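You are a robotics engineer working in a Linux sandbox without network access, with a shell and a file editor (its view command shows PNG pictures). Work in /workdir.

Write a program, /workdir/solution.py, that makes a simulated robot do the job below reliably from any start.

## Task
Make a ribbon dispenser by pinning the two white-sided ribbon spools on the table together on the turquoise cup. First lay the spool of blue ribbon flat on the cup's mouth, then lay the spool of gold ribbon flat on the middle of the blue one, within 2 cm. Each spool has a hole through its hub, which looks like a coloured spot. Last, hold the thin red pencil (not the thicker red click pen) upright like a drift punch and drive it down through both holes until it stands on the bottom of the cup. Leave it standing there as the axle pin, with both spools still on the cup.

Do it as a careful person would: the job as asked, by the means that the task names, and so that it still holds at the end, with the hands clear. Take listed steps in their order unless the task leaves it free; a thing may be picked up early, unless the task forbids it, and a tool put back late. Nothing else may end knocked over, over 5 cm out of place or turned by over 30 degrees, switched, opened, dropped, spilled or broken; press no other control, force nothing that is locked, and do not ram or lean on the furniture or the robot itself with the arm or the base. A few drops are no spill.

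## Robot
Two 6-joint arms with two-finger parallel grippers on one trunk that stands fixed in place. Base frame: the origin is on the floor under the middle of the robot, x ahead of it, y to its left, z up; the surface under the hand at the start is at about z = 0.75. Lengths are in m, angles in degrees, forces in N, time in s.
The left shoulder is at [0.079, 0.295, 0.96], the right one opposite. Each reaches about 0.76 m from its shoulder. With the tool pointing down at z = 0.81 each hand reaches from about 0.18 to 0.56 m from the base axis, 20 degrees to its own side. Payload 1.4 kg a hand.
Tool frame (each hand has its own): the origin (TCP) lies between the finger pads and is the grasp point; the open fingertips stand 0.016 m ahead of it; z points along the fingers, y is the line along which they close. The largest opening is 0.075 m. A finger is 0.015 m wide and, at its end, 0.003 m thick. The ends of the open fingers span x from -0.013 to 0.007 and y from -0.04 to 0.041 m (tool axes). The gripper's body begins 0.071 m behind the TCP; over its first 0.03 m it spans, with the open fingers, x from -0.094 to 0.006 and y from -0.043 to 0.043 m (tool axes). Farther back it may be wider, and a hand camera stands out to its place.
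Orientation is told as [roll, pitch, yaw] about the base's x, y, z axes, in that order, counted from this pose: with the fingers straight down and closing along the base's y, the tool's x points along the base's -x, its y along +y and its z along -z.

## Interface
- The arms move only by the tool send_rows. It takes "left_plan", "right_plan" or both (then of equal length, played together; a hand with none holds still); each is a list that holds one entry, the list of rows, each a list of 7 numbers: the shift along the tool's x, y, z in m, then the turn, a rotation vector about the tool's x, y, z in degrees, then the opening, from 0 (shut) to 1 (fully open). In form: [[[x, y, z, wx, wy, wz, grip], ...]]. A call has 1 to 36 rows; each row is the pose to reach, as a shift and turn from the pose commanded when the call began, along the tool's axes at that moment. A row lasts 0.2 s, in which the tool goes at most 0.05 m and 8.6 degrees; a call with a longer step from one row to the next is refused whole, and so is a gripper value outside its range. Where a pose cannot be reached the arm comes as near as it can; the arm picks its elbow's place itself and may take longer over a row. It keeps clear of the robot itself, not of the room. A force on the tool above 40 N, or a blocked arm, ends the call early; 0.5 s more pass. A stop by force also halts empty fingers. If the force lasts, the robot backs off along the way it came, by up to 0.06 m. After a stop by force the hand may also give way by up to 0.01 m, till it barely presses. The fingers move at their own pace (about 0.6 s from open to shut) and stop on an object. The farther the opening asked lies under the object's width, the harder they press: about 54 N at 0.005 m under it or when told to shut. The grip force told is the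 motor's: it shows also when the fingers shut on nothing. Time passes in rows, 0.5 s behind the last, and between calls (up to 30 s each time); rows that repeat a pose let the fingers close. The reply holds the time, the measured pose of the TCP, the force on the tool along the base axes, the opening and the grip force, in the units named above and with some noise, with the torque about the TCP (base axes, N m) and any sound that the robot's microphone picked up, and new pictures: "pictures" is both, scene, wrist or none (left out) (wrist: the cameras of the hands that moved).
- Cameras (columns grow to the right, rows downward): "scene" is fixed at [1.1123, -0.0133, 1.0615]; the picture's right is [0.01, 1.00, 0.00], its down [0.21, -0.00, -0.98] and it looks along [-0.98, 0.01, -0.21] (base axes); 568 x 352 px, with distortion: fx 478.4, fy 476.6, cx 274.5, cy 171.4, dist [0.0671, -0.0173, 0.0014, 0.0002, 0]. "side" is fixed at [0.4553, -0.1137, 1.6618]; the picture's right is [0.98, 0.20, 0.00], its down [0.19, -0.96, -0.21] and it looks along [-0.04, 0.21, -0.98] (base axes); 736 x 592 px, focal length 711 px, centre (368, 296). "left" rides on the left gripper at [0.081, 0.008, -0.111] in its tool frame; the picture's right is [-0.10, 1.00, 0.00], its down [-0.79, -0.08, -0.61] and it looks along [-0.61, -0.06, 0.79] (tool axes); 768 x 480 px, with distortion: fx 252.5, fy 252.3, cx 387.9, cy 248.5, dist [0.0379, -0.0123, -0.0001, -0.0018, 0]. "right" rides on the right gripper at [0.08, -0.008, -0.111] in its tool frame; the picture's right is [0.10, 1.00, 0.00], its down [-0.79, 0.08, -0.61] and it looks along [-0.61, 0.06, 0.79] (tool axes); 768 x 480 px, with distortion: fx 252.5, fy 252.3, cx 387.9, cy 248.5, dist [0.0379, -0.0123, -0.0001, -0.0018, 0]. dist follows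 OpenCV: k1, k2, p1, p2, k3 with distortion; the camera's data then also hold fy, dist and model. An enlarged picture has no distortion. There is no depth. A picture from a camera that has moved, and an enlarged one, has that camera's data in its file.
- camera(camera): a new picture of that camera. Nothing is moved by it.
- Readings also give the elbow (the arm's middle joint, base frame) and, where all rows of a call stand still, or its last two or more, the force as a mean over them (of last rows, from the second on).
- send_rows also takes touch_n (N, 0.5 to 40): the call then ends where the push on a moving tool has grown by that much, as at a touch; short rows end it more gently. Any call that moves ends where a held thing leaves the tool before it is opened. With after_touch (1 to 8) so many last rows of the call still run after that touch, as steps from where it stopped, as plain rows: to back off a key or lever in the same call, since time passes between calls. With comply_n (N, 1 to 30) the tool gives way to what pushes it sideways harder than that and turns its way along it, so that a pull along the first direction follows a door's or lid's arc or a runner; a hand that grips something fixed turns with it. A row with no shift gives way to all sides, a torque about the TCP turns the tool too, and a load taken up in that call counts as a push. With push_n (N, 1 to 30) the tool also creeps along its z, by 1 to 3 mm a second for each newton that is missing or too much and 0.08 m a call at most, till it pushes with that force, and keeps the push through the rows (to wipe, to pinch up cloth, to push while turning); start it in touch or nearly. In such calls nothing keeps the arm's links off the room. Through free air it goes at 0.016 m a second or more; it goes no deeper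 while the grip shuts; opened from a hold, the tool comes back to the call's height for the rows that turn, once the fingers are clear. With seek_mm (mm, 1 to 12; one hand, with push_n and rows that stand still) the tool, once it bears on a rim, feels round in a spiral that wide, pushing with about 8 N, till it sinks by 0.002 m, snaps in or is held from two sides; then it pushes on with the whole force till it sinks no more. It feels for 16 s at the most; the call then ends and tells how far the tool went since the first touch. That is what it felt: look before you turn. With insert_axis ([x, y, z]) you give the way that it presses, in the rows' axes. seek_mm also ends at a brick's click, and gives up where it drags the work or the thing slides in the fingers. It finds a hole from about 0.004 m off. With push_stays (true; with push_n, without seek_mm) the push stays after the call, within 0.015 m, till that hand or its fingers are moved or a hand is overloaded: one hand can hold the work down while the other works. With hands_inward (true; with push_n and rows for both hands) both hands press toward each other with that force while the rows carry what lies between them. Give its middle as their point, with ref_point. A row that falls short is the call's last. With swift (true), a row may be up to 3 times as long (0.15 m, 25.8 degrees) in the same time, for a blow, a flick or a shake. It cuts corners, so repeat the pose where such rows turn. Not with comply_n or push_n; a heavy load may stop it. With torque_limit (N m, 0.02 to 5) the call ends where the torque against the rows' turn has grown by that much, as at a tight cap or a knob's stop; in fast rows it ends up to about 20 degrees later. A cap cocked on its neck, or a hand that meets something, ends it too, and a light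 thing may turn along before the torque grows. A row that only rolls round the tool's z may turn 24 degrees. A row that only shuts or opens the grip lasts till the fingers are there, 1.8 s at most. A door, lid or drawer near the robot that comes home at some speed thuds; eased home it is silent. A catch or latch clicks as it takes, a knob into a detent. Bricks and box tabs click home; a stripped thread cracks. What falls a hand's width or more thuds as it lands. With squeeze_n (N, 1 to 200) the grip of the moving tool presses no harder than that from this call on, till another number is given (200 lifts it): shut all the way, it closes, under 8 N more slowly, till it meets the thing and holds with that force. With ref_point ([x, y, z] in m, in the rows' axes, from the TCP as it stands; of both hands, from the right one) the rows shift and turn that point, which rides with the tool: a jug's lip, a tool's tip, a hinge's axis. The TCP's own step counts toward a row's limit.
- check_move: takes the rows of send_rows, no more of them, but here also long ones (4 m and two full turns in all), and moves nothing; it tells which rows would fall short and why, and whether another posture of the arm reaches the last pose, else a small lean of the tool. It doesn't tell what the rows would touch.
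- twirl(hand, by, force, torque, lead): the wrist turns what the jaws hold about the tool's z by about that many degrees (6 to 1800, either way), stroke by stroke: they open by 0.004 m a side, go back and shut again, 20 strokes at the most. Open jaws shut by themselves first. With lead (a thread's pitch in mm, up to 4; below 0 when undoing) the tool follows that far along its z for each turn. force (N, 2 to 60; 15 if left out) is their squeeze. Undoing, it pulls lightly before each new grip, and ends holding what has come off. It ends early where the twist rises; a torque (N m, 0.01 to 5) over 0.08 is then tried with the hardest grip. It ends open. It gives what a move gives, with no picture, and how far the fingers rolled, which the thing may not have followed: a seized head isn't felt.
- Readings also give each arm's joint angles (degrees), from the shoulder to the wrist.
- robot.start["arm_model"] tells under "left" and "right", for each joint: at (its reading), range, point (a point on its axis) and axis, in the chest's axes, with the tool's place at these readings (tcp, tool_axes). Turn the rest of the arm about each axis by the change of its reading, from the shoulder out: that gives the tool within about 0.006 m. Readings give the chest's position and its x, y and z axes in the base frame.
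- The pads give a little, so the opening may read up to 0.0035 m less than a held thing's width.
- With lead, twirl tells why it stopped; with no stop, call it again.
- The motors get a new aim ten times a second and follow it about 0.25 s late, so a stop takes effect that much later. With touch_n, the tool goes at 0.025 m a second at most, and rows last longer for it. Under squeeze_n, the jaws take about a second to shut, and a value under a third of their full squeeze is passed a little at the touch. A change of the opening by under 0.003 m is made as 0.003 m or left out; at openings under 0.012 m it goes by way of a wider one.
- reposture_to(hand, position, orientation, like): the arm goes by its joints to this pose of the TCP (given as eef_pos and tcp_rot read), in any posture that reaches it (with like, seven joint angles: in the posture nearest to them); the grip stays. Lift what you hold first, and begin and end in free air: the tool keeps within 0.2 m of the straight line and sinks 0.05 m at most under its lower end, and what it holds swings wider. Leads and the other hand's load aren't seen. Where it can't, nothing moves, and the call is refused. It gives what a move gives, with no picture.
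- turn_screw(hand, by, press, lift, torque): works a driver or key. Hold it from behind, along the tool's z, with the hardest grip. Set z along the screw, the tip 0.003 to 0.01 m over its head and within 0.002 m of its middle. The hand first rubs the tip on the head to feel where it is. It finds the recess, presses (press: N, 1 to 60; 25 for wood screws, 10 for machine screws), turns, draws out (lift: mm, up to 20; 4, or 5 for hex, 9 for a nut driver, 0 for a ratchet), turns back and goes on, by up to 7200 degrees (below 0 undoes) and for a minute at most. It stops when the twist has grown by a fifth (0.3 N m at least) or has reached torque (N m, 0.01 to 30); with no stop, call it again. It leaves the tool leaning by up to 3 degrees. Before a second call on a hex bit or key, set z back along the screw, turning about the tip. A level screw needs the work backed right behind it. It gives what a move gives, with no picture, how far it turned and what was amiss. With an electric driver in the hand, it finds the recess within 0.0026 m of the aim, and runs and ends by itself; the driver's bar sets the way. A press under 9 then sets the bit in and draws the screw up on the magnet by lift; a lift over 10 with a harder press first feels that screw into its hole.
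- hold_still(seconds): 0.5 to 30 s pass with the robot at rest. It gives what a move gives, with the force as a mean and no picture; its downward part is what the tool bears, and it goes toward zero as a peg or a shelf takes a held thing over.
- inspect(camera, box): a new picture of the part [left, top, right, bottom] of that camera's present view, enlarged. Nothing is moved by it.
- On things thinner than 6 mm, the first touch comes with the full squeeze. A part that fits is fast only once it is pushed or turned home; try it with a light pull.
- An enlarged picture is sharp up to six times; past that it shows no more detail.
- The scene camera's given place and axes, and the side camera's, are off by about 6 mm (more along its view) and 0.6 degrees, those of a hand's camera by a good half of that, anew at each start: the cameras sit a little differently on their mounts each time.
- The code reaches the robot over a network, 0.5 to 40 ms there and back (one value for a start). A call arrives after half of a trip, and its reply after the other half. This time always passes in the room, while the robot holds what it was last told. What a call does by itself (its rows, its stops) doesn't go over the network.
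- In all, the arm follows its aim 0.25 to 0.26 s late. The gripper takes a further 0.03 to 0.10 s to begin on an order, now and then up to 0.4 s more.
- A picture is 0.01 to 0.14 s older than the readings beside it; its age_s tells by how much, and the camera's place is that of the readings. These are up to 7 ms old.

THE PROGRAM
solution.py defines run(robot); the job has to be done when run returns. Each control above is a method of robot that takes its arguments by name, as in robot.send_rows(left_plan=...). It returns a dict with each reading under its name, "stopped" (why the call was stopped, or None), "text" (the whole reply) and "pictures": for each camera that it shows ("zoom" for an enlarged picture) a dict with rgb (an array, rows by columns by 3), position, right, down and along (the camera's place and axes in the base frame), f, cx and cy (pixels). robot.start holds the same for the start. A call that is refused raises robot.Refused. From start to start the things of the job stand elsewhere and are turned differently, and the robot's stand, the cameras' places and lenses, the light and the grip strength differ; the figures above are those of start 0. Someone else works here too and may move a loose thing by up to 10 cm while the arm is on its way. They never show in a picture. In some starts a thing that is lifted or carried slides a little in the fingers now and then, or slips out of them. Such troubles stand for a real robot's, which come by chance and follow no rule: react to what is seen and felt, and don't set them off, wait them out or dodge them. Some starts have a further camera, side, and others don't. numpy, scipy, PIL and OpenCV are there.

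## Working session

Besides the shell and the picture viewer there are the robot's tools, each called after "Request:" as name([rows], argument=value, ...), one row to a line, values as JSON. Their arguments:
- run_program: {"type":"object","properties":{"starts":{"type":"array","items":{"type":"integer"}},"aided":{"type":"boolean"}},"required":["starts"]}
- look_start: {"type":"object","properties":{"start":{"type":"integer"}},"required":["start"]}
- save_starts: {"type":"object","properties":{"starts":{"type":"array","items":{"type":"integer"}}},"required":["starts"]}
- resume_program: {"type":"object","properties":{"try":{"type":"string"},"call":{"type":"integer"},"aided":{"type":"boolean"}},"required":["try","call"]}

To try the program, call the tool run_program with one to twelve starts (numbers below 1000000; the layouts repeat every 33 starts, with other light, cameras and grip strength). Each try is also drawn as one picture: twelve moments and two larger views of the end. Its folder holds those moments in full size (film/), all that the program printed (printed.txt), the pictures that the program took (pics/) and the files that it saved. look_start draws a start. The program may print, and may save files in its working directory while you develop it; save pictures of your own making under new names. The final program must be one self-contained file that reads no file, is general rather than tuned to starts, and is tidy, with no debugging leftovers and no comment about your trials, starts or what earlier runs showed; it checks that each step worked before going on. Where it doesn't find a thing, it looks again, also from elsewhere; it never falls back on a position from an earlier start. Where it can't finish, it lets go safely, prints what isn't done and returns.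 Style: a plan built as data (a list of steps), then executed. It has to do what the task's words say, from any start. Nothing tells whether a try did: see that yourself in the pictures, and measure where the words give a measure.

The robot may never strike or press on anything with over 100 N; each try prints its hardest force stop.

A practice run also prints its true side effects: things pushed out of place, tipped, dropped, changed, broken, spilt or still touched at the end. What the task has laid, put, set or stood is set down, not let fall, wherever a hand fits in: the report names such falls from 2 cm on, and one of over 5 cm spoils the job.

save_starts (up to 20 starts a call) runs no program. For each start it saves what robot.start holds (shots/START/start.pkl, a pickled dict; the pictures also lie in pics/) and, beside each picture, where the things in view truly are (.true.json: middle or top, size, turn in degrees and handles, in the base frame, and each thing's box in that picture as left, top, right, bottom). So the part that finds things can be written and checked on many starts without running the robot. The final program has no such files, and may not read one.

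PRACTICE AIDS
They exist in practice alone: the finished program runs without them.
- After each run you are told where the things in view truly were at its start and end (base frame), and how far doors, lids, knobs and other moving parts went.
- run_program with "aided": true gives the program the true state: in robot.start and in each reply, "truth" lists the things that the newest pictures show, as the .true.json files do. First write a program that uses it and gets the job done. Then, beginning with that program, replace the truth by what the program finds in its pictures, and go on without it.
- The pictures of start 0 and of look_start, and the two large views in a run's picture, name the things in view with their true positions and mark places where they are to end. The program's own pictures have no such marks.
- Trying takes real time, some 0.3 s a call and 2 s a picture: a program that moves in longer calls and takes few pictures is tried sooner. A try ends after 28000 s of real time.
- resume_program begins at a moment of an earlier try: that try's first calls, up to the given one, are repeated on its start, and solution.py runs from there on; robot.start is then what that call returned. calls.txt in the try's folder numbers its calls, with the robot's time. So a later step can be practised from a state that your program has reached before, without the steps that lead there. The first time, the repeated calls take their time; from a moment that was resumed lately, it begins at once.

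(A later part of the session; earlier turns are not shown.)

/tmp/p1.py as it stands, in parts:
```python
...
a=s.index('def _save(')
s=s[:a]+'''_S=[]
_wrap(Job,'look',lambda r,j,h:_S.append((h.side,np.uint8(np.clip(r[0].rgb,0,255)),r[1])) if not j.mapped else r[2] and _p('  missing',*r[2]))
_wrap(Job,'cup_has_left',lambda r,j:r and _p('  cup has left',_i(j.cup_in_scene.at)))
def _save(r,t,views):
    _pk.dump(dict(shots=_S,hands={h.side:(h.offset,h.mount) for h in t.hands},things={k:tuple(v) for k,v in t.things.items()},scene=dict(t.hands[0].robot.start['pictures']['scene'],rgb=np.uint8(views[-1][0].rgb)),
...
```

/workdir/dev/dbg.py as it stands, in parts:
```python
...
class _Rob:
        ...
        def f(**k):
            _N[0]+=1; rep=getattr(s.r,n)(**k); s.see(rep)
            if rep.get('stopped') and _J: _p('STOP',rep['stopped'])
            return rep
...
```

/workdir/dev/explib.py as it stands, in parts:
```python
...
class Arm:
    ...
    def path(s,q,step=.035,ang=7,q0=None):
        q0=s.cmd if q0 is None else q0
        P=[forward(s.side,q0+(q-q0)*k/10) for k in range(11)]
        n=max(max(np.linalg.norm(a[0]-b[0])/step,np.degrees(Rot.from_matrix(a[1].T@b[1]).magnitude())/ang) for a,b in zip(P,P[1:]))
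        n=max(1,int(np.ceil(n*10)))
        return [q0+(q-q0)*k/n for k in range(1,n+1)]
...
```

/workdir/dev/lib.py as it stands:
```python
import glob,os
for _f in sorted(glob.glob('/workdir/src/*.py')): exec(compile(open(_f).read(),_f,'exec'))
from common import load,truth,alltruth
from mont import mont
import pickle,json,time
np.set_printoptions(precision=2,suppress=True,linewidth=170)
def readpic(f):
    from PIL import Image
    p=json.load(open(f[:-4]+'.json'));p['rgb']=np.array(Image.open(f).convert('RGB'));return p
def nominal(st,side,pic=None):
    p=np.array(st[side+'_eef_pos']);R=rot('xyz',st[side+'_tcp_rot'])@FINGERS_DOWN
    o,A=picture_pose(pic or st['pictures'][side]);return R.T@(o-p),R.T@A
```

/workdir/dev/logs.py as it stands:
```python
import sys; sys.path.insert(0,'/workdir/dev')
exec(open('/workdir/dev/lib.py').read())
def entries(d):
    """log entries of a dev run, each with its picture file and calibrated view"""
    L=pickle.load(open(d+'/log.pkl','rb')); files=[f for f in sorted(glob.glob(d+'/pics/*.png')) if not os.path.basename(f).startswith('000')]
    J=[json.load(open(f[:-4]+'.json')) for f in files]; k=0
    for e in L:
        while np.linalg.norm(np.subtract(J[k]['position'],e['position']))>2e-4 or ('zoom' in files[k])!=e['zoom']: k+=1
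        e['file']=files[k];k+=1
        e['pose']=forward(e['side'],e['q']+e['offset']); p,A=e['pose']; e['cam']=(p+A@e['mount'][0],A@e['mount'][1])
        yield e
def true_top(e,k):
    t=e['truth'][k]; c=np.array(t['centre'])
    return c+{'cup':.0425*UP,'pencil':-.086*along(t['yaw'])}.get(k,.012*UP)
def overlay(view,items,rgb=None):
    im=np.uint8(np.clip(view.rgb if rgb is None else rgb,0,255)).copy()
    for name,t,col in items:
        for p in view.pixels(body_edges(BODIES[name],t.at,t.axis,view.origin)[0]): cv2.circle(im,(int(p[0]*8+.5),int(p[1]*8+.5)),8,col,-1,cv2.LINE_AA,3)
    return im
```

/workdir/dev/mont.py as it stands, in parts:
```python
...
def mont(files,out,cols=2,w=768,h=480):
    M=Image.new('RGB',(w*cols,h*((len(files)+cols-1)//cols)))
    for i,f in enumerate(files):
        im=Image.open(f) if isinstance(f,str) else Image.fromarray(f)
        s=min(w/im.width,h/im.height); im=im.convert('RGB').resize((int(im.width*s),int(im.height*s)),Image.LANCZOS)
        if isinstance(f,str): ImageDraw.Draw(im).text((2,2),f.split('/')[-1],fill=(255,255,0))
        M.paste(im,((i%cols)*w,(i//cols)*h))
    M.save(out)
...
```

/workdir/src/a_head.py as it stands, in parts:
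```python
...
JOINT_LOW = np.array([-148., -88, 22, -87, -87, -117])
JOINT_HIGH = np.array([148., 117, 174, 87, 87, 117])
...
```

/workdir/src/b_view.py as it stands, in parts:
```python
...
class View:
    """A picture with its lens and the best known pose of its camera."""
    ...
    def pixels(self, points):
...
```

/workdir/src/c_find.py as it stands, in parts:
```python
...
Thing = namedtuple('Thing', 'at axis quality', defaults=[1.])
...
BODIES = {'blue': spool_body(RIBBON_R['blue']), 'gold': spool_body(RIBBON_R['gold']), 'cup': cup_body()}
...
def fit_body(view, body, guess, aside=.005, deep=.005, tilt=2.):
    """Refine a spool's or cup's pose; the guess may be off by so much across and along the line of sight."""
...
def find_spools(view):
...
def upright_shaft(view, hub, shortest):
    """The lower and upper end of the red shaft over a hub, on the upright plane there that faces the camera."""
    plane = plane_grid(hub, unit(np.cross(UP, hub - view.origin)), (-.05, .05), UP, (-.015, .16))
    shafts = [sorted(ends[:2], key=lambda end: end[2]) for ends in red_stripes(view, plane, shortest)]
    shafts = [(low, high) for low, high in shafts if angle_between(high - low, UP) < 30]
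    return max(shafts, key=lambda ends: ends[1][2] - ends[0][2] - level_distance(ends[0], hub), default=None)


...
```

Request:
run_program(starts=[2,6,7,8,9,11], aided=true)

```text
start 2: the program ran to its end; ended at 222 s after 159 calls; force stops 0; side effects: none; picture: runs/016_start2/film.png
truly, at the start (base frame, m): blue ribbon spool middle [0.354, 0.016, 0.768], turned 89.0 degrees; brush water cup middle [0.45, 0.0, 0.799], turned -90.0 degrees; gold ribbon spool middle [0.543, 0.125, 0.768], turned -146.0 degrees; pencil middle [0.451, -0.12, 0.76], turned -90.0 degrees; water cup top [0.45, 0.0, 0.76], turned -90.0 degrees; purple tasselled tag middle [0.41, 0.305, 0.832], turned -90.0 degrees; blue album back cover middle [0.457, 0.268, 0.814], turned to 0.0 degrees (shut 0.0, open 120.0); pocket album page middle [0.411, 0.3, 0.807], turned to 0.0 degrees (shut 0.0, open 120.0); winter mini album middle [0.416, 0.333, 0.821], turned -90.0 degrees; pale blue album page middle [0.444, 0.297, 0.813], turned to 0.0 degrees (shut 0.0, open 120.0); lilac vellum scrap middle [0.336, 0.293, 0.756], its own corners [[0.315, 0.313, 0.756], [0.329, 0.284, 0.756], [0.355, 0.267, 0.756], [0.344, 0.307, 0.756]], 100% lying open; teal album cover middle [0.38, 0.342, 0.818], turned to -0.0 degrees (shut 0.0, open 150.0); thick yarn strands middle [0.461, 0.345, 0.848], turned to -0.0 degrees (shut 0.0, open 170.0); silver yarn wrap middle [0.48, 0.339, 0.86], turned to 0.0 degrees (shut 0.0, open 170.0); long yarn tassel middle [0.481, 0.333, 0.83], turned to -0.0 degrees (shut 0.0, open 190.0); upper yarn knot middle [0.49, 0.356, 0.86], turned to 0.0 degrees (shut 0.0, open 190.0)
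truly, at the end (base frame, m): blue ribbon spool middle [0.451, 0.001, 0.853], turned 124.0 degrees; brush water cup middle [0.45, 0.0, 0.799], turned -90.0 degrees; gold ribbon spool middle [0.451, 0.001, 0.877], turned -175.0 degrees; pencil middle [0.448, 0.001, 0.846], turned 12.0 degrees; water cup top [0.45, 0.0, 0.76], turned -90.0 degrees; teal album cover middle [0.38, 0.342, 0.818], turned to -0.0 degrees (shut 0.0, open 150.0); thick yarn strands middle [0.461, 0.345, 0.848], turned to -0.0 degrees (shut 0.0, open 170.0); purple tasselled tag middle [0.41, 0.305, 0.832], turned -90.0 degrees; winter mini album middle [0.416, 0.333, 0.821], turned -90.0 degrees; silver yarn wrap middle [0.48, 0.339, 0.86], turned to 0.0 degrees (shut 0.0, open 170.0); upper yarn knot middle [0.49, 0.356, 0.86], turned to 0.0 degrees (shut 0.0, open 190.0); round album tag middle [0.406, 0.379, 0.802], turned to 0.0 degrees (shut 0.0, open 150.0); pocket album page middle [0.411, 0.3, 0.807], turned to 0.0 degrees (shut 0.0, open 120.0); pale blue album page middle [0.444, 0.297, 0.813], turned to 0.0 degrees (shut 0.0, open 120.0); long yarn tassel middle [0.481, 0.333, 0.83], turned to -0.0 degrees (shut 0.0, open 190.0); blue album back cover middle [0.457, 0.268, 0.814], turned to 0.0 degrees (shut 0.0, open 120.0)
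truly, parts that move: blue album back cover turns from 0 (shut) to 120 (open) degrees: 0 at the start, 0 to 0 on the way, 0 at the end; pocket album page turns from 0 (shut) to 120 (open) degrees: 0 at the start, 0 to 0 on the way, 0 at the end; pale blue album page turns from 0 (shut) to 120 (open) degrees: 0 at the start, 0 to 0 on the way, 0 at the end; teal album cover turns from 0 (shut) to 150 (open) degrees: -0 at the start, -0 to -0 on the way, -0 at the end; thick yarn strands turns from 0 (shut) to 170 (open) degrees: -0 at the start, -0 to -0 on the way, -0 at the end; silver yarn wrap turns from 0 (shut) to 170 (open) degrees: 0 at the start, 0 to 0 on the way, 0 at the end; long yarn tassel turns from 0 (shut) to 190 (open) degrees: -0 at the start, -0 to -0 on the way, -0 at the end; upper yarn knot turns from 0 (shut) to 190 (open) degrees: 0 at the start, 0 to 0 on the way, 0 at the end

start 6: the program ran to its end; ended at 288 s after 199 calls; force stops 0; side effects: none; picture: runs/016_start6/film.png
truly, at the start (base frame, m): blue ribbon spool middle [0.345, 0.09, 0.768], turned 150.0 degrees; brush water cup middle [0.413, -0.054, 0.799], turned 29.0 degrees; gold ribbon spool middle [0.554, 0.124, 0.768], turned 26.0 degrees; pencil middle [0.501, -0.12, 0.76], turned -90.0 degrees; water cup top [0.413, -0.054, 0.76], turned 29.0 degrees; purple tasselled tag middle [0.46, 0.305, 0.832], turned -90.0 degrees; lilac vellum scrap middle [0.386, 0.293, 0.756], its own corners [[0.365, 0.313, 0.756], [0.379, 0.284, 0.756], [0.405, 0.267, 0.756], [0.394, 0.307, 0.756]], 100% lying open; pocket album page middle [0.461, 0.3, 0.807], turned to 0.0 degrees (shut 0.0, open 120.0); teal album cover middle [0.43, 0.342, 0.818],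 turned to -0.0 degrees (shut 0.0, open 150.0); winter mini album middle [0.466, 0.333, 0.821], turned -90.0 degrees; blue album back cover middle [0.507, 0.268, 0.814], turned to 0.0 degrees (shut 0.0, open 120.0); pale blue album page middle [0.494, 0.297, 0.813], turned to 0.0 degrees (shut 0.0, open 120.0); thick yarn strands middle [0.511, 0.345, 0.848], turned to -0.0 degrees (shut 0.0, open 170.0); silver yarn wrap middle [0.53, 0.339, 0.86], turned to 0.0 degrees (shut 0.0, open 170.0); long yarn tassel middle [0.531, 0.333, 0.83], turned to -0.0 degrees (shut 0.0, open 190.0); round album tag middle [0.456, 0.379, 0.802], turned to 0.0 degrees (shut 0.0, open 150.0)
truly, at the end (base frame, m): blue ribbon spool middle [0.412, -0.056, 0.853], turned 128.0 degrees; brush water cup middle [0.413, -0.054, 0.799], turned 29.0 degrees; gold ribbon spool middle [0.41, -0.054, 0.877], turned -52.0 degrees; pencil middle [0.415, -0.053, 0.846], turned -160.0 degrees; water cup top [0.413, -0.054, 0.76], turned 29.0 degrees; teal album cover middle [0.43, 0.342, 0.818], turned to -0.0 degrees (shut 0.0, open 150.0); purple tasselled tag middle [0.46, 0.305, 0.832], turned -90.0 degrees; winter mini album middle [0.466, 0.333, 0.821], turned -90.0 degrees; thick yarn strands middle [0.511, 0.345, 0.848], turned to -0.0 degrees (shut 0.0, open 170.0); round album tag middle [0.456, 0.379, 0.802], turned to 0.0 degrees (shut 0.0, open 150.0); silver yarn wrap middle [0.53, 0.339, 0.86], turned to 0.0 degrees (shut 0.0, open 170.0); pocket album page middle [0.461, 0.3, 0.807], turned to 0.0 degrees (shut 0.0, open 120.0); upper yarn knot middle [0.54, 0.356, 0.86], turned to 0.0 degrees (shut 0.0, open 190.0); pale blue album page middle [0.494, 0.297, 0.813], turned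 to 0.0 degrees (shut 0.0, open 120.0); long yarn tassel middle [0.531, 0.333, 0.83], turned to -0.0 degrees (shut 0.0, open 190.0); lilac vellum scrap middle [0.386, 0.293, 0.756], its own corners [[0.365, 0.313, 0.756], [0.379, 0.284, 0.756], [0.405, 0.267, 0.756], [0.394, 0.307, 0.756]], 100% lying open
truly, parts that move: pocket album page turns from 0 (shut) to 120 (open) degrees: 0 at the start, 0 to 0 on the way, 0 at the end; teal album cover turns from 0 (shut) to 150 (open) degrees: -0 at the start, -0 to -0 on the way, -0 at the end; blue album back cover turns from 0 (shut) to 120 (open) degrees: 0 at the start, 0 to 0 on the way, 0 at the end; pale blue album page turns from 0 (shut) to 120 (open) degrees: 0 at the start, 0 to 0 on the way, 0 at the end; thick yarn strands turns from 0 (shut) to 170 (open) degrees: -0 at the start, -0 to -0 on the way, -0 at the end; silver yarn wrap turns from 0 (shut) to 170 (open) degrees: 0 at the start, 0 to 0 on the way, 0 at the end; long yarn tassel turns from 0 (shut) to 190 (open) degrees: -0 at the start, -0 to -0 on the way, -0 at the end; round album tag turns from 0 (shut) to 150 (open) degrees: 0 at the start, 0 to 0 on the way, 0 at the end

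start 7: the program ran to its end; ended at 232 s after 167 calls; force stops 0; side effects: none; picture: runs/016_start7/film.png
truly, at the start (base frame, m): blue ribbon spool middle [0.381, 0.024, 0.768], turned 8.0 degrees; brush water cup middle [0.479, -0.022, 0.799], turned -178.0 degrees; gold ribbon spool middle [0.591, 0.118, 0.768], turned 104.0 degrees; pencil middle [0.501, -0.17, 0.76], turned -90.0 degrees; water cup top [0.479, -0.022, 0.76], turned -178.0 degrees; purple tasselled tag middle [0.46, 0.255, 0.832], turned -90.0 degrees; pocket album page middle [0.461, 0.25, 0.807], turned to 0.0 degrees (shut 0.0, open 120.0); lilac vellum scrap middle [0.386, 0.243, 0.756], its own corners [[0.365, 0.263, 0.756], [0.379, 0.234, 0.756], [0.405, 0.217, 0.756], [0.394, 0.257, 0.756]], 100% lying open; winter mini album middle [0.466, 0.283, 0.821], turned -90.0 degrees; blue album back cover middle [0.507, 0.218, 0.814], turned to 0.0 degrees (shut 0.0, open 120.0); teal album cover middle [0.429, 0.292, 0.818], turned to -0.0 degrees (shut 0.0, open 150.0); pale blue album page middle [0.494, 0.247, 0.813], turned to 0.0 degrees (shut 0.0, open 120.0); thick yarn strands middle [0.511, 0.295, 0.848], turned to -0.0 degrees (shut 0.0, open 170.0); silver yarn wrap middle [0.53, 0.289, 0.86], turned to 0.0 degrees (shut 0.0, open 170.0); long yarn tassel middle [0.531, 0.283, 0.83], turned to -0.0 degrees (shut 0.0, open 190.0); round album tag middle [0.456, 0.329, 0.802], turned to 0.0 degrees (shut 0.0, open 150.0)
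truly, at the end (base frame, m): blue ribbon spool middle [0.476, -0.021, 0.853], turned 27.0 degrees; brush water cup middle [0.479, -0.022, 0.799], turned -177.0 degrees; gold ribbon spool middle [0.474, -0.019, 0.877], turned 41.0 degrees; pencil middle [0.48, -0.017, 0.846], turned -146.0 degrees; water cup top [0.479, -0.022, 0.76], turned -177.0 degrees; teal album cover middle [0.429, 0.292, 0.818], turned to -0.0 degrees (shut 0.0, open 150.0); round album tag middle [0.456, 0.329, 0.802], turned to 0.0 degrees (shut 0.0, open 150.0); winter mini album middle [0.466, 0.283, 0.821], turned -90.0 degrees; thick yarn strands middle [0.511, 0.295, 0.848], turned to -0.0 degrees (shut 0.0, open 170.0); purple tasselled tag middle [0.46, 0.255, 0.832], turned -90.0 degrees; silver yarn wrap middle [0.53, 0.289, 0.86], turned to 0.0 degrees (shut 0.0, open 170.0); upper yarn knot middle [0.54, 0.306, 0.86], turned to 0.0 degrees (shut 0.0, open 190.0); pocket album page middle [0.461, 0.25, 0.807], turned to 0.0 degrees (shut 0.0, open 120.0); wide lace tail middle [0.427, 0.384, 0.765], its own corners [[0.44, 0.345, 0.775], [0.379, 0.402, 0.754], [0.419, 0.43, 0.75], [0.465, 0.359, 0.775]], 88% lying open; long yarn tassel middle [0.531, 0.283, 0.83], turned to -0.0 degrees (shut 0.0, open 190.0); pale blue album page middle [0.494, 0.247, 0.813], turned to 0.0 degrees (shut 0.0, open 120.0)
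truly, parts that move: pocket album page turns from 0 (shut) to 120 (open) degrees: 0 at the start, 0 to 0 on the way, 0 at the end; blue album back cover turns from 0 (shut) to 120 (open) degrees: 0 at the start, 0 to 0 on the way, 0 at the end; teal album cover turns from 0 (shut) to 150 (open) degrees: -0 at the start, -0 to -0 on the way, -0 at the end; pale blue album page turns from 0 (shut) to 120 (open) degrees: 0 at the start, 0 to 0 on the way, 0 at the end; thick yarn strands turns from 0 (shut) to 170 (open) degrees: -0 at the start, -0 to -0 on the way, -0 at the end; silver yarn wrap turns from 0 (shut) to 170 (open) degrees: 0 at the start, 0 to 0 on the way, 0 at the end; long yarn tassel turns from 0 (shut) to 190 (open) degrees: -0 at the start, -0 to -0 on the way, -0 at the end; round album tag turns from 0 (shut) to 150 (open) degrees: 0 at the start, 0 to 0 on the way, 0 at the end

start 8: the program ran to its end; ended at 290 s after 205 calls; force stops 0; side effects: none; picture: runs/016_start8/film.png
truly, at the start (base frame, m): blue ribbon spool middle [0.369, 0.059, 0.768], turned -19.0 degrees; brush water cup middle [0.415, -0.038, 0.799], turned -90.0 degrees; gold ribbon spool middle [0.607, 0.028, 0.768], turned 91.0 degrees; pencil middle [0.501, -0.12, 0.76], turned -90.0 degrees; water cup top [0.415, -0.038, 0.76], turned -90.0 degrees; purple tasselled tag middle [0.46, 0.305, 0.832], turned -90.0 degrees; lilac vellum scrap middle [0.386, 0.293, 0.756], its own corners [[0.365, 0.313, 0.756], [0.379, 0.284, 0.756], [0.405, 0.267, 0.756], [0.394, 0.307, 0.756]], 100% lying open; pocket album page middle [0.461, 0.3, 0.807], turned to 0.0 degrees (shut 0.0, open 120.0); teal album cover middle [0.43, 0.342, 0.818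], turned to -0.0 degrees (shut 0.0, open 150.0); winter mini album middle [0.466, 0.333, 0.821], turned -90.0 degrees; blue album back cover middle [0.507, 0.268, 0.814], turned to 0.0 degrees (shut 0.0, open 120.0); pale blue album page middle [0.494, 0.297, 0.813], turned to 0.0 degrees (shut 0.0, open 120.0); thick yarn strands middle [0.511, 0.345, 0.848], turned to -0.0 degrees (shut 0.0, open 170.0); silver yarn wrap middle [0.53, 0.339, 0.86], turned to 0.0 degrees (shut 0.0, open 170.0); round album tag middle [0.456, 0.379, 0.802], turned to 0.0 degrees (shut 0.0, open 150.0); long yarn tassel middle [0.531, 0.333, 0.83], turned to -0.0 degrees (shut 0.0, open 190.0)
truly, at the end (base frame, m): blue ribbon spool middle [0.413, -0.039, 0.853], turned 26.0 degrees; brush water cup middle [0.415, -0.038, 0.799], turned -90.0 degrees; gold ribbon spool middle [0.413, -0.038, 0.877], turned 70.0 degrees; pencil middle [0.411, -0.042, 0.846], turned 54.0 degrees; water cup top [0.415, -0.038, 0.76], turned -90.0 degrees; teal album cover middle [0.43, 0.342, 0.818], turned to -0.0 degrees (shut 0.0, open 150.0); purple tasselled tag middle [0.46, 0.305, 0.832], turned -90.0 degrees; winter mini album middle [0.466, 0.333, 0.821], turned -90.0 degrees; thick yarn strands middle [0.511, 0.345, 0.848], turned to -0.0 degrees (shut 0.0, open 170.0); round album tag middle [0.456, 0.379, 0.802], turned to 0.0 degrees (shut 0.0, open 150.0); pocket album page middle [0.461, 0.3, 0.807], turned to 0.0 degrees (shut 0.0, open 120.0); silver yarn wrap middle [0.53, 0.339, 0.86], turned to 0.0 degrees (shut 0.0, open 170.0); upper yarn knot middle [0.54, 0.356, 0.86], turned to 0.0 degrees (shut 0.0, open 190.0); pale blue album page middle [0.494, 0.297, 0.813], turned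 to 0.0 degrees (shut 0.0, open 120.0); long yarn tassel middle [0.531, 0.333, 0.83], turned to -0.0 degrees (shut 0.0, open 190.0); blue album back cover middle [0.507, 0.268, 0.814], turned to 0.0 degrees (shut 0.0, open 120.0)
truly, parts that move: pocket album page turns from 0 (shut) to 120 (open) degrees: 0 at the start, 0 to 0 on the way, 0 at the end; teal album cover turns from 0 (shut) to 150 (open) degrees: -0 at the start, -0 to -0 on the way, -0 at the end; blue album back cover turns from 0 (shut) to 120 (open) degrees: 0 at the start, 0 to 0 on the way, 0 at the end; pale blue album page turns from 0 (shut) to 120 (open) degrees: 0 at the start, 0 to 0 on the way, 0 at the end; thick yarn strands turns from 0 (shut) to 170 (open) degrees: -0 at the start, -0 to -0 on the way, -0 at the end; silver yarn wrap turns from 0 (shut) to 170 (open) degrees: 0 at the start, 0 to 0 on the way, 0 at the end; round album tag turns from 0 (shut) to 150 (open) degrees: 0 at the start, 0 to 0 on the way, 0 at the end; long yarn tassel turns from 0 (shut) to 190 (open) degrees: -0 at the start, -0 to -0 on the way, -0 at the end
the right hand cannot reach there
the right hand cannot reach there
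the left hand cannot reach there
the left hand cannot reach there
Not done: drive the pencil down through both hubs

start 9: the program ran to its end; ended at 263 s after 180 calls; force stops 0; side effects: none; picture: runs/016_start9/film.png
truly, at the start (base frame, m): blue ribbon spool middle [0.381, 0.14, 0.768], turned 178.0 degrees; brush water cup middle [0.402, 0.038, 0.799], turned 127.0 degrees; gold ribbon spool middle [0.569, 0.192, 0.768], turned -164.0 degrees; pencil middle [0.501, -0.07, 0.76], turned -90.0 degrees; water cup top [0.402, 0.038, 0.76], turned 127.0 degrees; purple tasselled tag middle [0.46, 0.355, 0.832], turned -90.0 degrees; pocket album page middle [0.461, 0.35, 0.807], turned to 0.0 degrees (shut 0.0, open 120.0); blue album back cover middle [0.507, 0.318, 0.814], turned to 0.0 degrees (shut 0.0, open 120.0); winter mini album middle [0.466, 0.383, 0.821], turned -90.0 degrees; lilac vellum scrap middle [0.386, 0.343, 0.756], its own corners [[0.365, 0.363, 0.756], [0.379, 0.334, 0.756], [0.405, 0.317, 0.756], [0.394, 0.357, 0.756]], 100% lying open; teal album cover middle [0.43, 0.392, 0.818], turned to -0.0 degrees (shut 0.0, open 150.0); pale blue album page middle [0.494, 0.347, 0.813], turned to 0.0 degrees (shut 0.0, open 120.0); thick yarn strands middle [0.511, 0.395, 0.848], turned to -0.0 degrees (shut 0.0, open 170.0); silver yarn wrap middle [0.53, 0.389, 0.86], turned to 0.0 degrees (shut 0.0, open 170.0); long yarn tassel middle [0.531, 0.383, 0.83], turned to -0.0 degrees (shut 0.0, open 190.0); round album tag middle [0.456, 0.429, 0.802], turned to 0.0 degrees (shut 0.0, open 150.0)
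truly, at the end (base frame, m): blue ribbon spool middle [0.402, 0.036, 0.853], turned 160.0 degrees; brush water cup middle [0.402, 0.038, 0.799], turned 127.0 degrees; gold ribbon spool middle [0.403, 0.036, 0.877], turned 136.0 degrees; pencil middle [0.4, 0.033, 0.846], turned 40.0 degrees; water cup top [0.402, 0.038, 0.76], turned 127.0 degrees; teal album cover middle [0.43, 0.392, 0.818], turned to -0.0 degrees (shut 0.0, open 150.0); purple tasselled tag middle [0.46, 0.355, 0.832], turned -90.0 degrees; winter mini album middle [0.466, 0.383, 0.821], turned -90.0 degrees; pocket album page middle [0.461, 0.35, 0.807], turned to 0.0 degrees (shut 0.0, open 120.0); thick yarn strands middle [0.511, 0.395, 0.848], turned to -0.0 degrees (shut 0.0, open 170.0); silver yarn wrap middle [0.53, 0.389, 0.86], turned to 0.0 degrees (shut 0.0, open 170.0); round album tag middle [0.456, 0.429, 0.802], turned to 0.0 degrees (shut 0.0, open 150.0); pale blue album page middle [0.494, 0.347, 0.813], turned to 0.0 degrees (shut 0.0, open 120.0); upper yarn knot middle [0.54, 0.406, 0.86], turned to 0.0 degrees (shut 0.0, open 190.0); blue album back cover middle [0.507, 0.318, 0.814], turned to 0.0 degrees (shut 0.0, open 120.0); long yarn tassel middle [0.531, 0.383, 0.83], turned to -0.0 degrees (shut 0.0, open 190.0)
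truly, parts that move: pocket album page turns from 0 (shut) to 120 (open) degrees: 0 at the start, 0 to 0 on the way, 0 at the end; blue album back cover turns from 0 (shut) to 120 (open) degrees: 0 at the start, 0 to 0 on the way, 0 at the end; teal album cover turns from 0 (shut) to 150 (open) degrees: -0 at the start, -0 to -0 on the way, -0 at the end; pale blue album page turns from 0 (shut) to 120 (open) degrees: 0 at the start, 0 to 0 on the way, 0 at the end; thick yarn strands turns from 0 (shut) to 170 (open) degrees: -0 at the start, -0 to -0 on the way, -0 at the end; silver yarn wrap turns from 0 (shut) to 170 (open) degrees: 0 at the start, 0 to 0 on the way, 0 at the end; long yarn tassel turns from 0 (shut) to 190 (open) degrees: -0 at the start, -0 to -0 on the way, -0 at the end; round album tag turns from 0 (shut) to 150 (open) degrees: 0 at the start, 0 to 0 on the way, 0 at the end
things about the blue are not as they were

start 11: the program ran to its end; ended at 425 s after 270 calls; force stops 0; side effects: none; picture: runs/016_start11/film.png
truly, at the start (base frame, m): blue ribbon spool middle [0.43, 0.032, 0.768], turned 96.0 degrees; brush water cup middle [0.63, -0.11, 0.799], turned -57.0 degrees; gold ribbon spool middle [0.66, 0.017, 0.768], turned -137.0 degrees; pencil middle [0.551, -0.17, 0.76], turned -90.0 degrees; water cup top [0.63, -0.11, 0.76], turned -57.0 degrees; lilac vellum scrap middle [0.436, 0.243, 0.756], its own corners [[0.415, 0.263, 0.756], [0.429, 0.234, 0.756], [0.455, 0.217, 0.756], [0.444, 0.257, 0.756]], 100% lying open; purple tasselled tag middle [0.51, 0.255, 0.832], turned -90.0 degrees; pocket album page middle [0.511, 0.25, 0.807], turned to 0.0 degrees (shut 0.0, open 120.0); teal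 album cover middle [0.479, 0.292, 0.818], turned to -0.0 degrees (shut 0.0, open 150.0); winter mini album middle [0.516, 0.283, 0.821], turned -90.0 degrees; blue album back cover middle [0.557, 0.218, 0.814], turned to 0.0 degrees (shut 0.0, open 120.0); pale blue album page middle [0.544, 0.247, 0.813], turned to 0.0 degrees (shut 0.0, open 120.0); thick yarn strands middle [0.561, 0.295, 0.848], turned to -0.0 degrees (shut 0.0, open 170.0); round album tag middle [0.506, 0.329, 0.802], turned to 0.0 degrees (shut 0.0, open 150.0); silver yarn wrap middle [0.58, 0.289, 0.86], turned to 0.0 degrees (shut 0.0, open 170.0); long yarn tassel middle [0.581, 0.283, 0.83], turned to -0.0 degrees (shut 0.0, open 190.0)
truly, at the end (base frame, m): blue ribbon spool middle [0.629, -0.111, 0.853], turned 100.0 degrees; brush water cup middle [0.63, -0.11, 0.799], turned -57.0 degrees; gold ribbon spool middle [0.63, -0.112, 0.877], turned -147.0 degrees; pencil middle [0.631, -0.116, 0.846], turned 86.0 degrees; water cup top [0.63, -0.11, 0.76], turned -57.0 degrees; teal album cover middle [0.479, 0.292, 0.818], turned to -0.0 degrees (shut 0.0, open 150.0); round album tag middle [0.506, 0.329, 0.802], turned to 0.0 degrees (shut 0.0, open 150.0); winter mini album middle [0.516, 0.283, 0.821], turned -90.0 degrees; purple tasselled tag middle [0.51, 0.255, 0.832], turned -90.0 degrees; wide lace tail middle [0.477, 0.384, 0.765], its own corners [[0.49, 0.345, 0.775], [0.429, 0.402, 0.754], [0.469, 0.43, 0.75], [0.515, 0.359, 0.775]], 88% lying open; thick yarn strands middle [0.561, 0.295, 0.848], turned to -0.0 degrees (shut 0.0, open 170.0); pocket album page middle [0.511, 0.25, 0.807], turned to 0.0 degrees (shut 0.0, open 120.0); lilac vellum scrap middle [0.436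, 0.243, 0.756], its own corners [[0.415, 0.263, 0.756], [0.429, 0.234, 0.756], [0.455, 0.217, 0.756], [0.444, 0.257, 0.756]], 100% lying open; silver yarn wrap middle [0.58, 0.289, 0.86], turned to 0.0 degrees (shut 0.0, open 170.0); upper yarn knot middle [0.59, 0.306, 0.86], turned to 0.0 degrees (shut 0.0, open 190.0); pale blue album page middle [0.544, 0.247, 0.813], turned to 0.0 degrees (shut 0.0, open 120.0)
truly, parts that move: pocket album page turns from 0 (shut) to 120 (open) degrees: 0 at the start, 0 to 0 on the way, 0 at the end; teal album cover turns from 0 (shut) to 150 (open) degrees: -0 at the start, -0 to -0 on the way, -0 at the end; blue album back cover turns from 0 (shut) to 120 (open) degrees: 0 at the start, 0 to 0 on the way, 0 at the end; pale blue album page turns from 0 (shut) to 120 (open) degrees: 0 at the start, 0 to 0 on the way, 0 at the end; thick yarn strands turns from 0 (shut) to 170 (open) degrees: -0 at the start, -0 to -0 on the way, -0 at the end; round album tag turns from 0 (shut) to 150 (open) degrees: 0 at the start, 0 to 0 on the way, 0 at the end; silver yarn wrap turns from 0 (shut) to 170 (open) degrees: 0 at the start, 0 to 0 on the way, 0 at the end; long yarn tassel turns from 0 (shut) to 190 (open) degrees: -0 at the start, -0 to -0 on the way, -0 at the end
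things about the gold are not as they were
the pencil is not where it should be
the pencil is not where it should be
```

```bash
cd /workdir; cat > dev/ev.sh <<'E'
#!/bin/bash
# key events of runs
for d in "$@"; do echo "== $d"; grep -E 'MOVE|raised|STOP|missing|cup has left' $d/trace.txt | cut -c1-140; done
E
chmod +x dev/ev.sh; dev/ev.sh runs/016_start{6,8,9,11}; echo; tail -32 runs/016_start8/trace.txt | cut -c1-190
```

```text
== runs/016_start6
  25.8 #15 MOVE blue 1.85 right lean 32 turn 0 take 60 spot None put 40.0
  71.7 #48 MOVE gold 1.83 left lean 32 turn 0 take 30 spot None put -50.0
 130.7 #94 MOVE pencil 0.67 right lean 30 turn 0 take 89 spot [500,90,760] put 20.0
 176.4 #117 MOVE pencil 1.12 left lean 0 turn 0 take 20 spot None put -90.0
 203.7 #134 !! MOVED pencil [418,55,760] [417,59,760]
== runs/016_start8
  23.9 #15 MOVE blue 1.84 left lean 32 turn 0 take -70 spot None put -40.0
  58.1 #43 MOVE gold 1.71 left lean 32 turn 0 take -20 spot None put -40.0
  96.9 #74 MOVE pencil 0.73 right lean 15 turn 0 take 92 spot [530,-150,760] put 0.0
 138.9 #97 MOVE pencil 1.20 right lean 0 turn 0 take -0 spot None put 80.0
 150.4 #105 settle raised Setback('the right hand cannot reach there')
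 181.1 #122 MOVE pencil 1.15 right lean 0 turn 0 take 0 spot None put 80.0
 266.9 #195 settle raised Setback('the right hand cannot reach there')
 276.7 #198 MOVE pencil 0.58 left lean 45 turn 0 take 0 spot [500,90,760] put 0.0
 280.2 #199 travel raised Setback('the left hand cannot reach there')
 282.1 #201 MOVE pencil 0.58 left lean 45 turn 0 take 0 spot [500,-150,760] put -10.0
 285.5 #202 travel raised Setback('the left hand cannot reach there')
== runs/016_start9
  24.0 #15 MOVE blue 1.74 left lean 32 turn 0 take -50 spot None put -40.0
  28.9 #19 !! MOVED blue [381,140,768] [391,211,768]
  32.3 #21 MOVE blue 1.63 right lean 38 turn 0 take 60 spot None put 40.0
  82.2 #55 MOVE gold 1.28 left lean 32 turn 0 take 20 spot None put -40.0
 130.5 #91 MOVE pencil 0.84 right lean 30 turn 0 take 91 spot [500,-60,760] put 20.0
 179.1 #118 MOVE pencil 1.25 right lean 0 turn 0 take 20 spot None put 90.0
 248.2 #174 !! MOVED pencil [404,37,846] [400,33,846]
== runs/016_start11
  24.4 #15 MOVE blue 1.67 right lean 38 turn 0 take 20 spot None put 20.0
  70.5 #48 MOVE gold 0.15 left lean 50 turn 0 take -30 spot [650,0,780] put -30.0
 112.3 #73 MOVE gold 1.32 right lean 44 turn 0 take 20 spot None put 20.0
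 124.6 #77 MOVE gold 1.20 left lean 44 turn 0 take -30 spot [620,30,780] put -30.0
 171.0 #103 MOVE gold 1.54 right lean 44 turn 0 take 30 spot None put 20.0
 220.3 #137 MOVE pencil -0.52 right lean 45 turn 0 take 89 spot [500,-60,760] put 90.0
 240.0 #149 MOVE pencil -0.03 right lean 45 turn 0 take 88 spot [500,-60,760] put 90.0
 260.9 #162 MOVE pencil 0.14 right lean 45 turn 0 take 89 spot [500,-60,760] put 90.0
 299.0 #184 MOVE pencil 1.19 right lean 15 turn 0 take 90 spot [440,-60,760] put 90.0
 332.9 #204 MOVE pencil 1.57 right lean 0 turn 0 take 90 spot None put 60.0
 408.1 #264 !! MOVED pencil [631,-111,846] [631,-116,846]

 247.2 #176   nudge [423,-38,972] err [-0.7  0.  -0.4] F [-0.7, 0.1, 2.4]
 248.5 #177   nudge [423,-38,961] err [-0.7 -0.3 -0.7] F [-0.4, 0.4, 2.5]
 248.5 #179 shaft [-1.  -1.8 -0.9] [-1.4 -1.6 72.1] dir [np.float64(-20.0), np.float64(-100.0)] TRUE pencil [411,-40,900] y53 t91 TRUE gold [413,-38,877] y70 t0
 249.9 #180   settle [425,-37,961] err [-0.8 -0.1 -0.3] 0.1
 249.9 #182 shaft [-0.4 -1.  -0.8] [-0.1 -0.9 72. ] dir [np.float64(-20.0), np.float64(-100.0)] TRUE pencil [412,-40,900] y79 t91 TRUE gold [413,-38,877] y70 t0
 251.6 #183   nudge [425,-37,952] err [-1.7 -0.7 -1.2] F [0.5, 0.5, 1.6]
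 253.0 #184   nudge [425,-37,942] err [-0.  -0.7  1.2] F [-1.5, 0.2, 1.2]
 254.5 #185   nudge [425,-37,933] err [-1.3 -0.4 -0.5] F [0.0, -0.5, 1.5]
 255.8 #186   nudge [425,-37,924] err [ 0.3 -0.3  0.4] F [-2.6, -1.0, 1.9]
 258.1 #188   settle [425,-37,917] err [ 0.1 -0.2 -1.3] 0.2
 259.2 #189   nudge [425,-37,912] err [-0.1  0.   0. ] F [-1.8, -1.1, 2.5]
 260.3 #190   nudge [425,-37,910] err [-0.5  0.  -0.7] F [-0.6, -0.1, 1.0]
 261.4 #191   nudge [425,-37,908] err [-0.2 -0.4  0.8] F [-0.8, -0.6, 2.6]
 262.5 #192   nudge [425,-37,906] err [-0.6 -0.2 -0.4] F [-1.9, -1.0, 2.6]
 263.6 #193   nudge [425,-37,904] err [-0.1 -0.4  1.4] F [-2.3, -0.9, 2.7]
 264.8 #194   nudge [425,-37,902] err [ 0.  -0.2  3.3] F [-2.9, -0.4, 2.3]
 266.9 #195 let go
 266.9 #195 settle raised Setback('the right hand cannot reach there')
 270.9 #196   travel left [330,360,1020] err [-0.4 -1.5  0.1]
 276.7 #197   travel right [360,-270,1020] err [4.2 0.7 0.7]
 276.7 #198 look right gold[424,-21,884] blue[425,-22,859] cup[426,-21,835] pencil[424,-22,917]  off [ 1.2 -0.4 -0.6 -3.6  1.7 -0.2]
 276.7 #198 MOVE pencil 0.58 left lean 45 turn 0 take 0 spot [500,90,760] put 0.0
 280.2 #199   travel right [330,-360,1020] err [-0.9 -0.2  0.3]
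 280.2 #199 travel raised Setback('the left hand cannot reach there')
 282.1 #200   travel right [360,-270,1020] err [-1.9  1.6 -2.3]
 282.1 #201 look right gold[423,-21,886] blue[424,-22,861] cup[425,-21,836] pencil[423,-21,919]  off [ 1.3 -0.3 -0.8 -3.5  1.7 -0.3]
 282.1 #201 MOVE pencil 0.58 left lean 45 turn 0 take 0 spot [500,-150,760] put -10.0
 285.5 #202   travel right [330,-360,1020] err [0.6 0.6 1.2]
 285.5 #202 travel raised Setback('the left hand cannot reach there')
 287.3 #203   travel right [360,-270,1020] err [-1.1 -0.3 -2.4]
 287.3 #204 look right gold[423,-21,885] blue[425,-22,860] cup[425,-21,836] pencil[424,-21,919]  off [ 1.3 -0.3 -0.9 -3.4  1.7 -0.4]
 290.0 #205   travel right [330,-360,1020] err [ 0.7  0.8 -1. ]
```

```bash
cd /workdir; grep -A12 '#97 MOVE' runs/016_start8/trace.txt | cut -c1-170; grep -A28 '#137 MOVE' runs/016_start11/trace.txt | grep -v look| cut -c1-150; cat > /tmp/a.py <<'E'
exec(open('/workdir/dev/logs.py').read())
for e in entries('runs/016_start8'):
    if 100<e['call']<108 or 120<e['call']<135: print(e['call'],e['side'],e['q'],os.path.basename(e['file']))
print(JOINT_LOW,JOINT_HIGH)
fs=[e['file'] for e in entries('runs/016_start11') if 137<e['call']<175 and e['zoom']]
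print(fs); mont(fs[:6],'view/a.png',3,600,375)
E
python3 /tmp/a.py
```

```text
 138.9 #97 MOVE pencil 1.20 right lean 0 turn 0 take -0 spot None put 80.0
 144.2 #99   travel right [449,-150,905] err [-0.8 -1.3  1. ]
 144.2 #100 look right cup[423,-26,842] blue[423,-25,867] gold[422,-25,891] pencil[536,-151,760]  off [ 1.5 -0.4 -0.4 -3.7  1.6 -0.5]
 144.2 #101 pencil [ 537.2 -151.9  760. ] tilt [-57.3   0.5] q1.00 TRUE pencil [438,-165,760] y178 t18
 150.4 #104   settle [515,-152,822] err [2.2 2.1 3.3] 0.7
 150.4 #105 pencil [ 547.2 -147.8  760. ] tilt [-57.3   0.5] q1.00 TRUE pencil [438,-165,760] y178 t18
 150.4 #105 settle raised Setback('the right hand cannot reach there')
 151.6 #106   settle [515,-152,822] err [0.8 0.4 0.4] 0.1
 155.1 #107   travel right [360,-270,1020] err [-4.9  2.1 -8. ]
 155.1 #108 look right pencil[547,-148,760] gold[461,-16,930] blue[461,-16,906] cup[461,-16,882] unsure pencil off [ 1.5 -0.4 -0.4 -3.7  1.6 -0.5]
 158.5 #109   travel right [420,-50,1020] err [-3.   1.6 -1.6]
 158.5 #110 look right pencil[547,-148,760] gold[422,-25,890] blue[422,-25,866] cup[422,-25,842] unsure pencil off [ 1.4 -0.5 -0.4 -3.7  1.7 -0.4]
 161.5 #111   travel right [500,-170,1020] err [ 0.3 -1.7 -1.8]
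 220.3 #137 MOVE pencil -0.52 right lean 45 turn 0 take 89 spot [500,-60,760] put 90.0
 225.9 #138   travel right [561,-218,901] err [-0.5 -0.9  1. ]
 225.9 #140 pencil [558.  -97.8 760.1] tilt [ -3.5 -57.2] q1.00 TRUE pencil [551,-170,760] y-90 t9
 232.8 #143   settle [554,-158,821] err [ 1.7 -0.6 -1.5] 0.4
 232.8 #144 pencil [553.3 -97.7 760.1] tilt [ -0.4 -57.3] q1.00 TRUE pencil [551,-170,760] y-90 t9
 234.2 #145   settle [553,-158,789] err [0.9 0.4 1.4] 0.2
 234.2 #146 pencil None TRUE pencil [551,-170,760] y-90 t9
 236.0 #147   settle [553,-158,821] err [ 1.4 -0.7 -0.9] 0.3
 240.0 #148   travel right [360,-270,1020] err [1.7 0.3 3.1]
 240.0 #149 MOVE pencil -0.03 right lean 45 turn 0 take 88 spot [500,-60,760] put 90.0
 247.6 #151   travel right [548,-243,901] err [ 0.8 -0.2  0.1]
 247.6 #153 pencil [553.4 -90.5 760. ] tilt [ -1.8 -57.3] q1.00 TRUE pencil [551,-170,760] y-90 t9
 252.6 #155   settle [551,-176,821] err [-1.5 -0.4 -0.4] 0.5
 252.6 #156 pencil [551.1 -81.4 760. ] tilt [ -0.2 -57.3] q1.00 TRUE pencil [551,-170,760] y-90 t9
 255.1 #158   settle [551,-167,789] err [-0.9  0.4  0. ] 0.2
 255.1 #159 pencil None TRUE pencil [551,-170,760] y-90 t9
 256.9 #160   settle [551,-167,821] err [ 0.3 -0.8 -0.4] 0.2
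 260.9 #161   travel right [360,-270,1020] err [2.6 2.1 3. ]
 260.9 #162 MOVE pencil 0.14 right lean 45 turn 0 take 89 spot [500,-60,760] put 90.0
 268.4 #164   travel right [547,-242,901] err [-0.1  0.7 -3. ]
 268.4 #166 pencil [550.8 -91.5 760. ] tilt [ -1.1 -57.3] q1.00 TRUE pencil [551,-170,760] y-90 t9
 272.0 #167   settle [549,-178,821] err [-1.7 -0.9 -0.2] 0.3
 272.0 #168 pencil [550.7 -83.5 760. ] tilt [ -0.4 -57.3] q1.00 TRUE pencil [551,-170,760] y-90 t9
 275.6 #171   settle [550,-170,789] err [-0.4  0.7  0.4] 0.2
105 right [ 15.2   70.83  29.71  83.3   -1.74 -16.7 ] 124_zoom.png
122 right [31.82  6.21 95.97 72.99  1.14 17.34] 144_right.png
125 right [ 17.26  46.47  58.19  79.91  -1.84 -18.13] 148_right.png
130 right [ 15.09  70.97  29.17  83.81  -1.57 -16.52] 153_zoom.png
134 right [ 15.35  72.9   34.04  77.82  -1.61 -16.9 ] 157_zoom.png
[-148.  -88.   22.  -87.  -87. -117.] [148. 117. 174.  87.  87. 117.]
['runs/016_start11/pics/169_zoom.png', 'runs/016_start11/pics/171_zoom.png', 'runs/016_start11/pics/182_zoom.png', 'runs/016_start11/pics/185_zoom.png', 'runs/016_start11/pics/195_zoom.png', 'runs/016_start11/pics/199_zoom.png']
```

View /workdir/view/a.png

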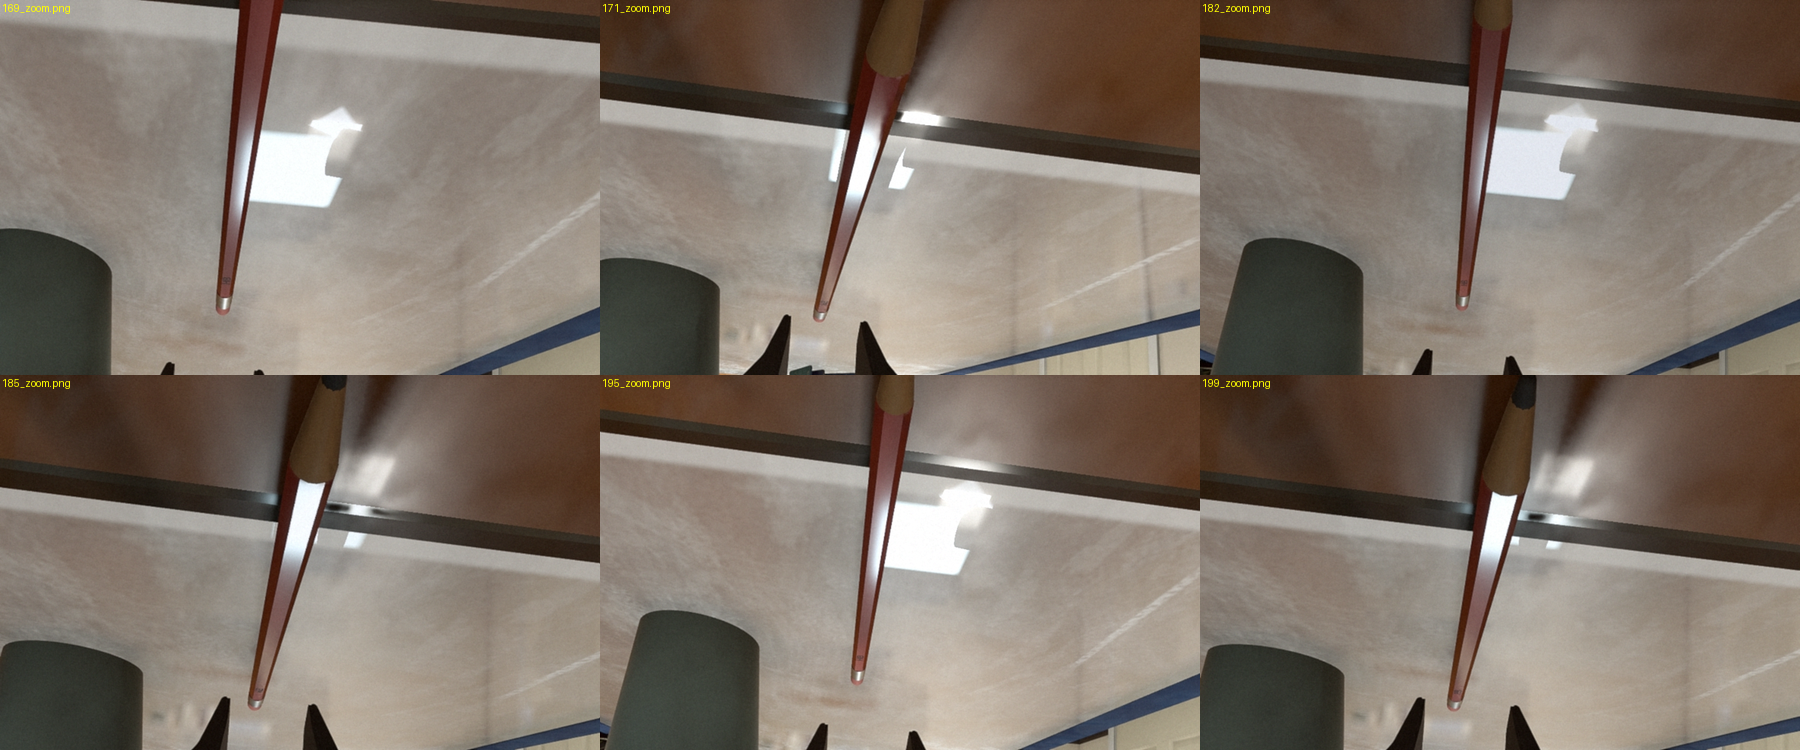

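```bash
cd /workdir; cat > /tmp/a.py <<'E'
exec(open('/workdir/dev/logs.py').read())
ims=[]
E=list(entries('runs/016_start8'))
for i,e in enumerate(E):
    if e['call'] in (108,198):
        v=View(readpic(e['file']),e['cam']); f=find_spools(v); kn=Thing(*e['things']['gold'])
        g=fit_body(v,BODIES['gold'],kn,.006,.008,1.5); print(e['call'],v.origin,'sighted',f,'prior',kn.at,g)
        im=overlay(v,[(k,t,(255,0,0)) for k,t in f.items()]+[('gold',g,(0,255,0))]); c=v.pixels(kn.at).astype(int)
        ims.append(cv2.resize(im[max(c[1]-60,0):c[1]+60,c[0]-90:c[0]+90],None,fx=4,fy=4,interpolation=cv2.INTER_CUBIC))
        if e['call']==198: print(upright_shaft(v,g.at,.01),g.at)
mont(ims,'view/a.png',2,720,480)
E
python3 /tmp/a.py
```

```text
108 [ 0.26 -0.32  1.1 ] sighted {'gold': Thing(at=array([ 0.46, -0.02,  0.93]), axis=array([-0.11, -0.02,  0.99]), quality=np.float32(0.7472686))} prior [ 0.42 -0.03  0.89] Thing(at=array([ 0.44, -0.02,  0.89]), axis=array([-0.02,  0.02,  1.  ]), quality=np.float32(0.25958166))
198 [ 0.27 -0.32  1.1 ] sighted {} prior [ 0.42 -0.02  0.89] Thing(at=array([ 0.42, -0.02,  0.88]), axis=array([-0.  , -0.01,  1.  ]), quality=np.float32(0.7435267))
(array([ 0.42, -0.02,  0.88]), array([ 0.42, -0.02,  0.89])) [ 0.42 -0.02  0.88]
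```

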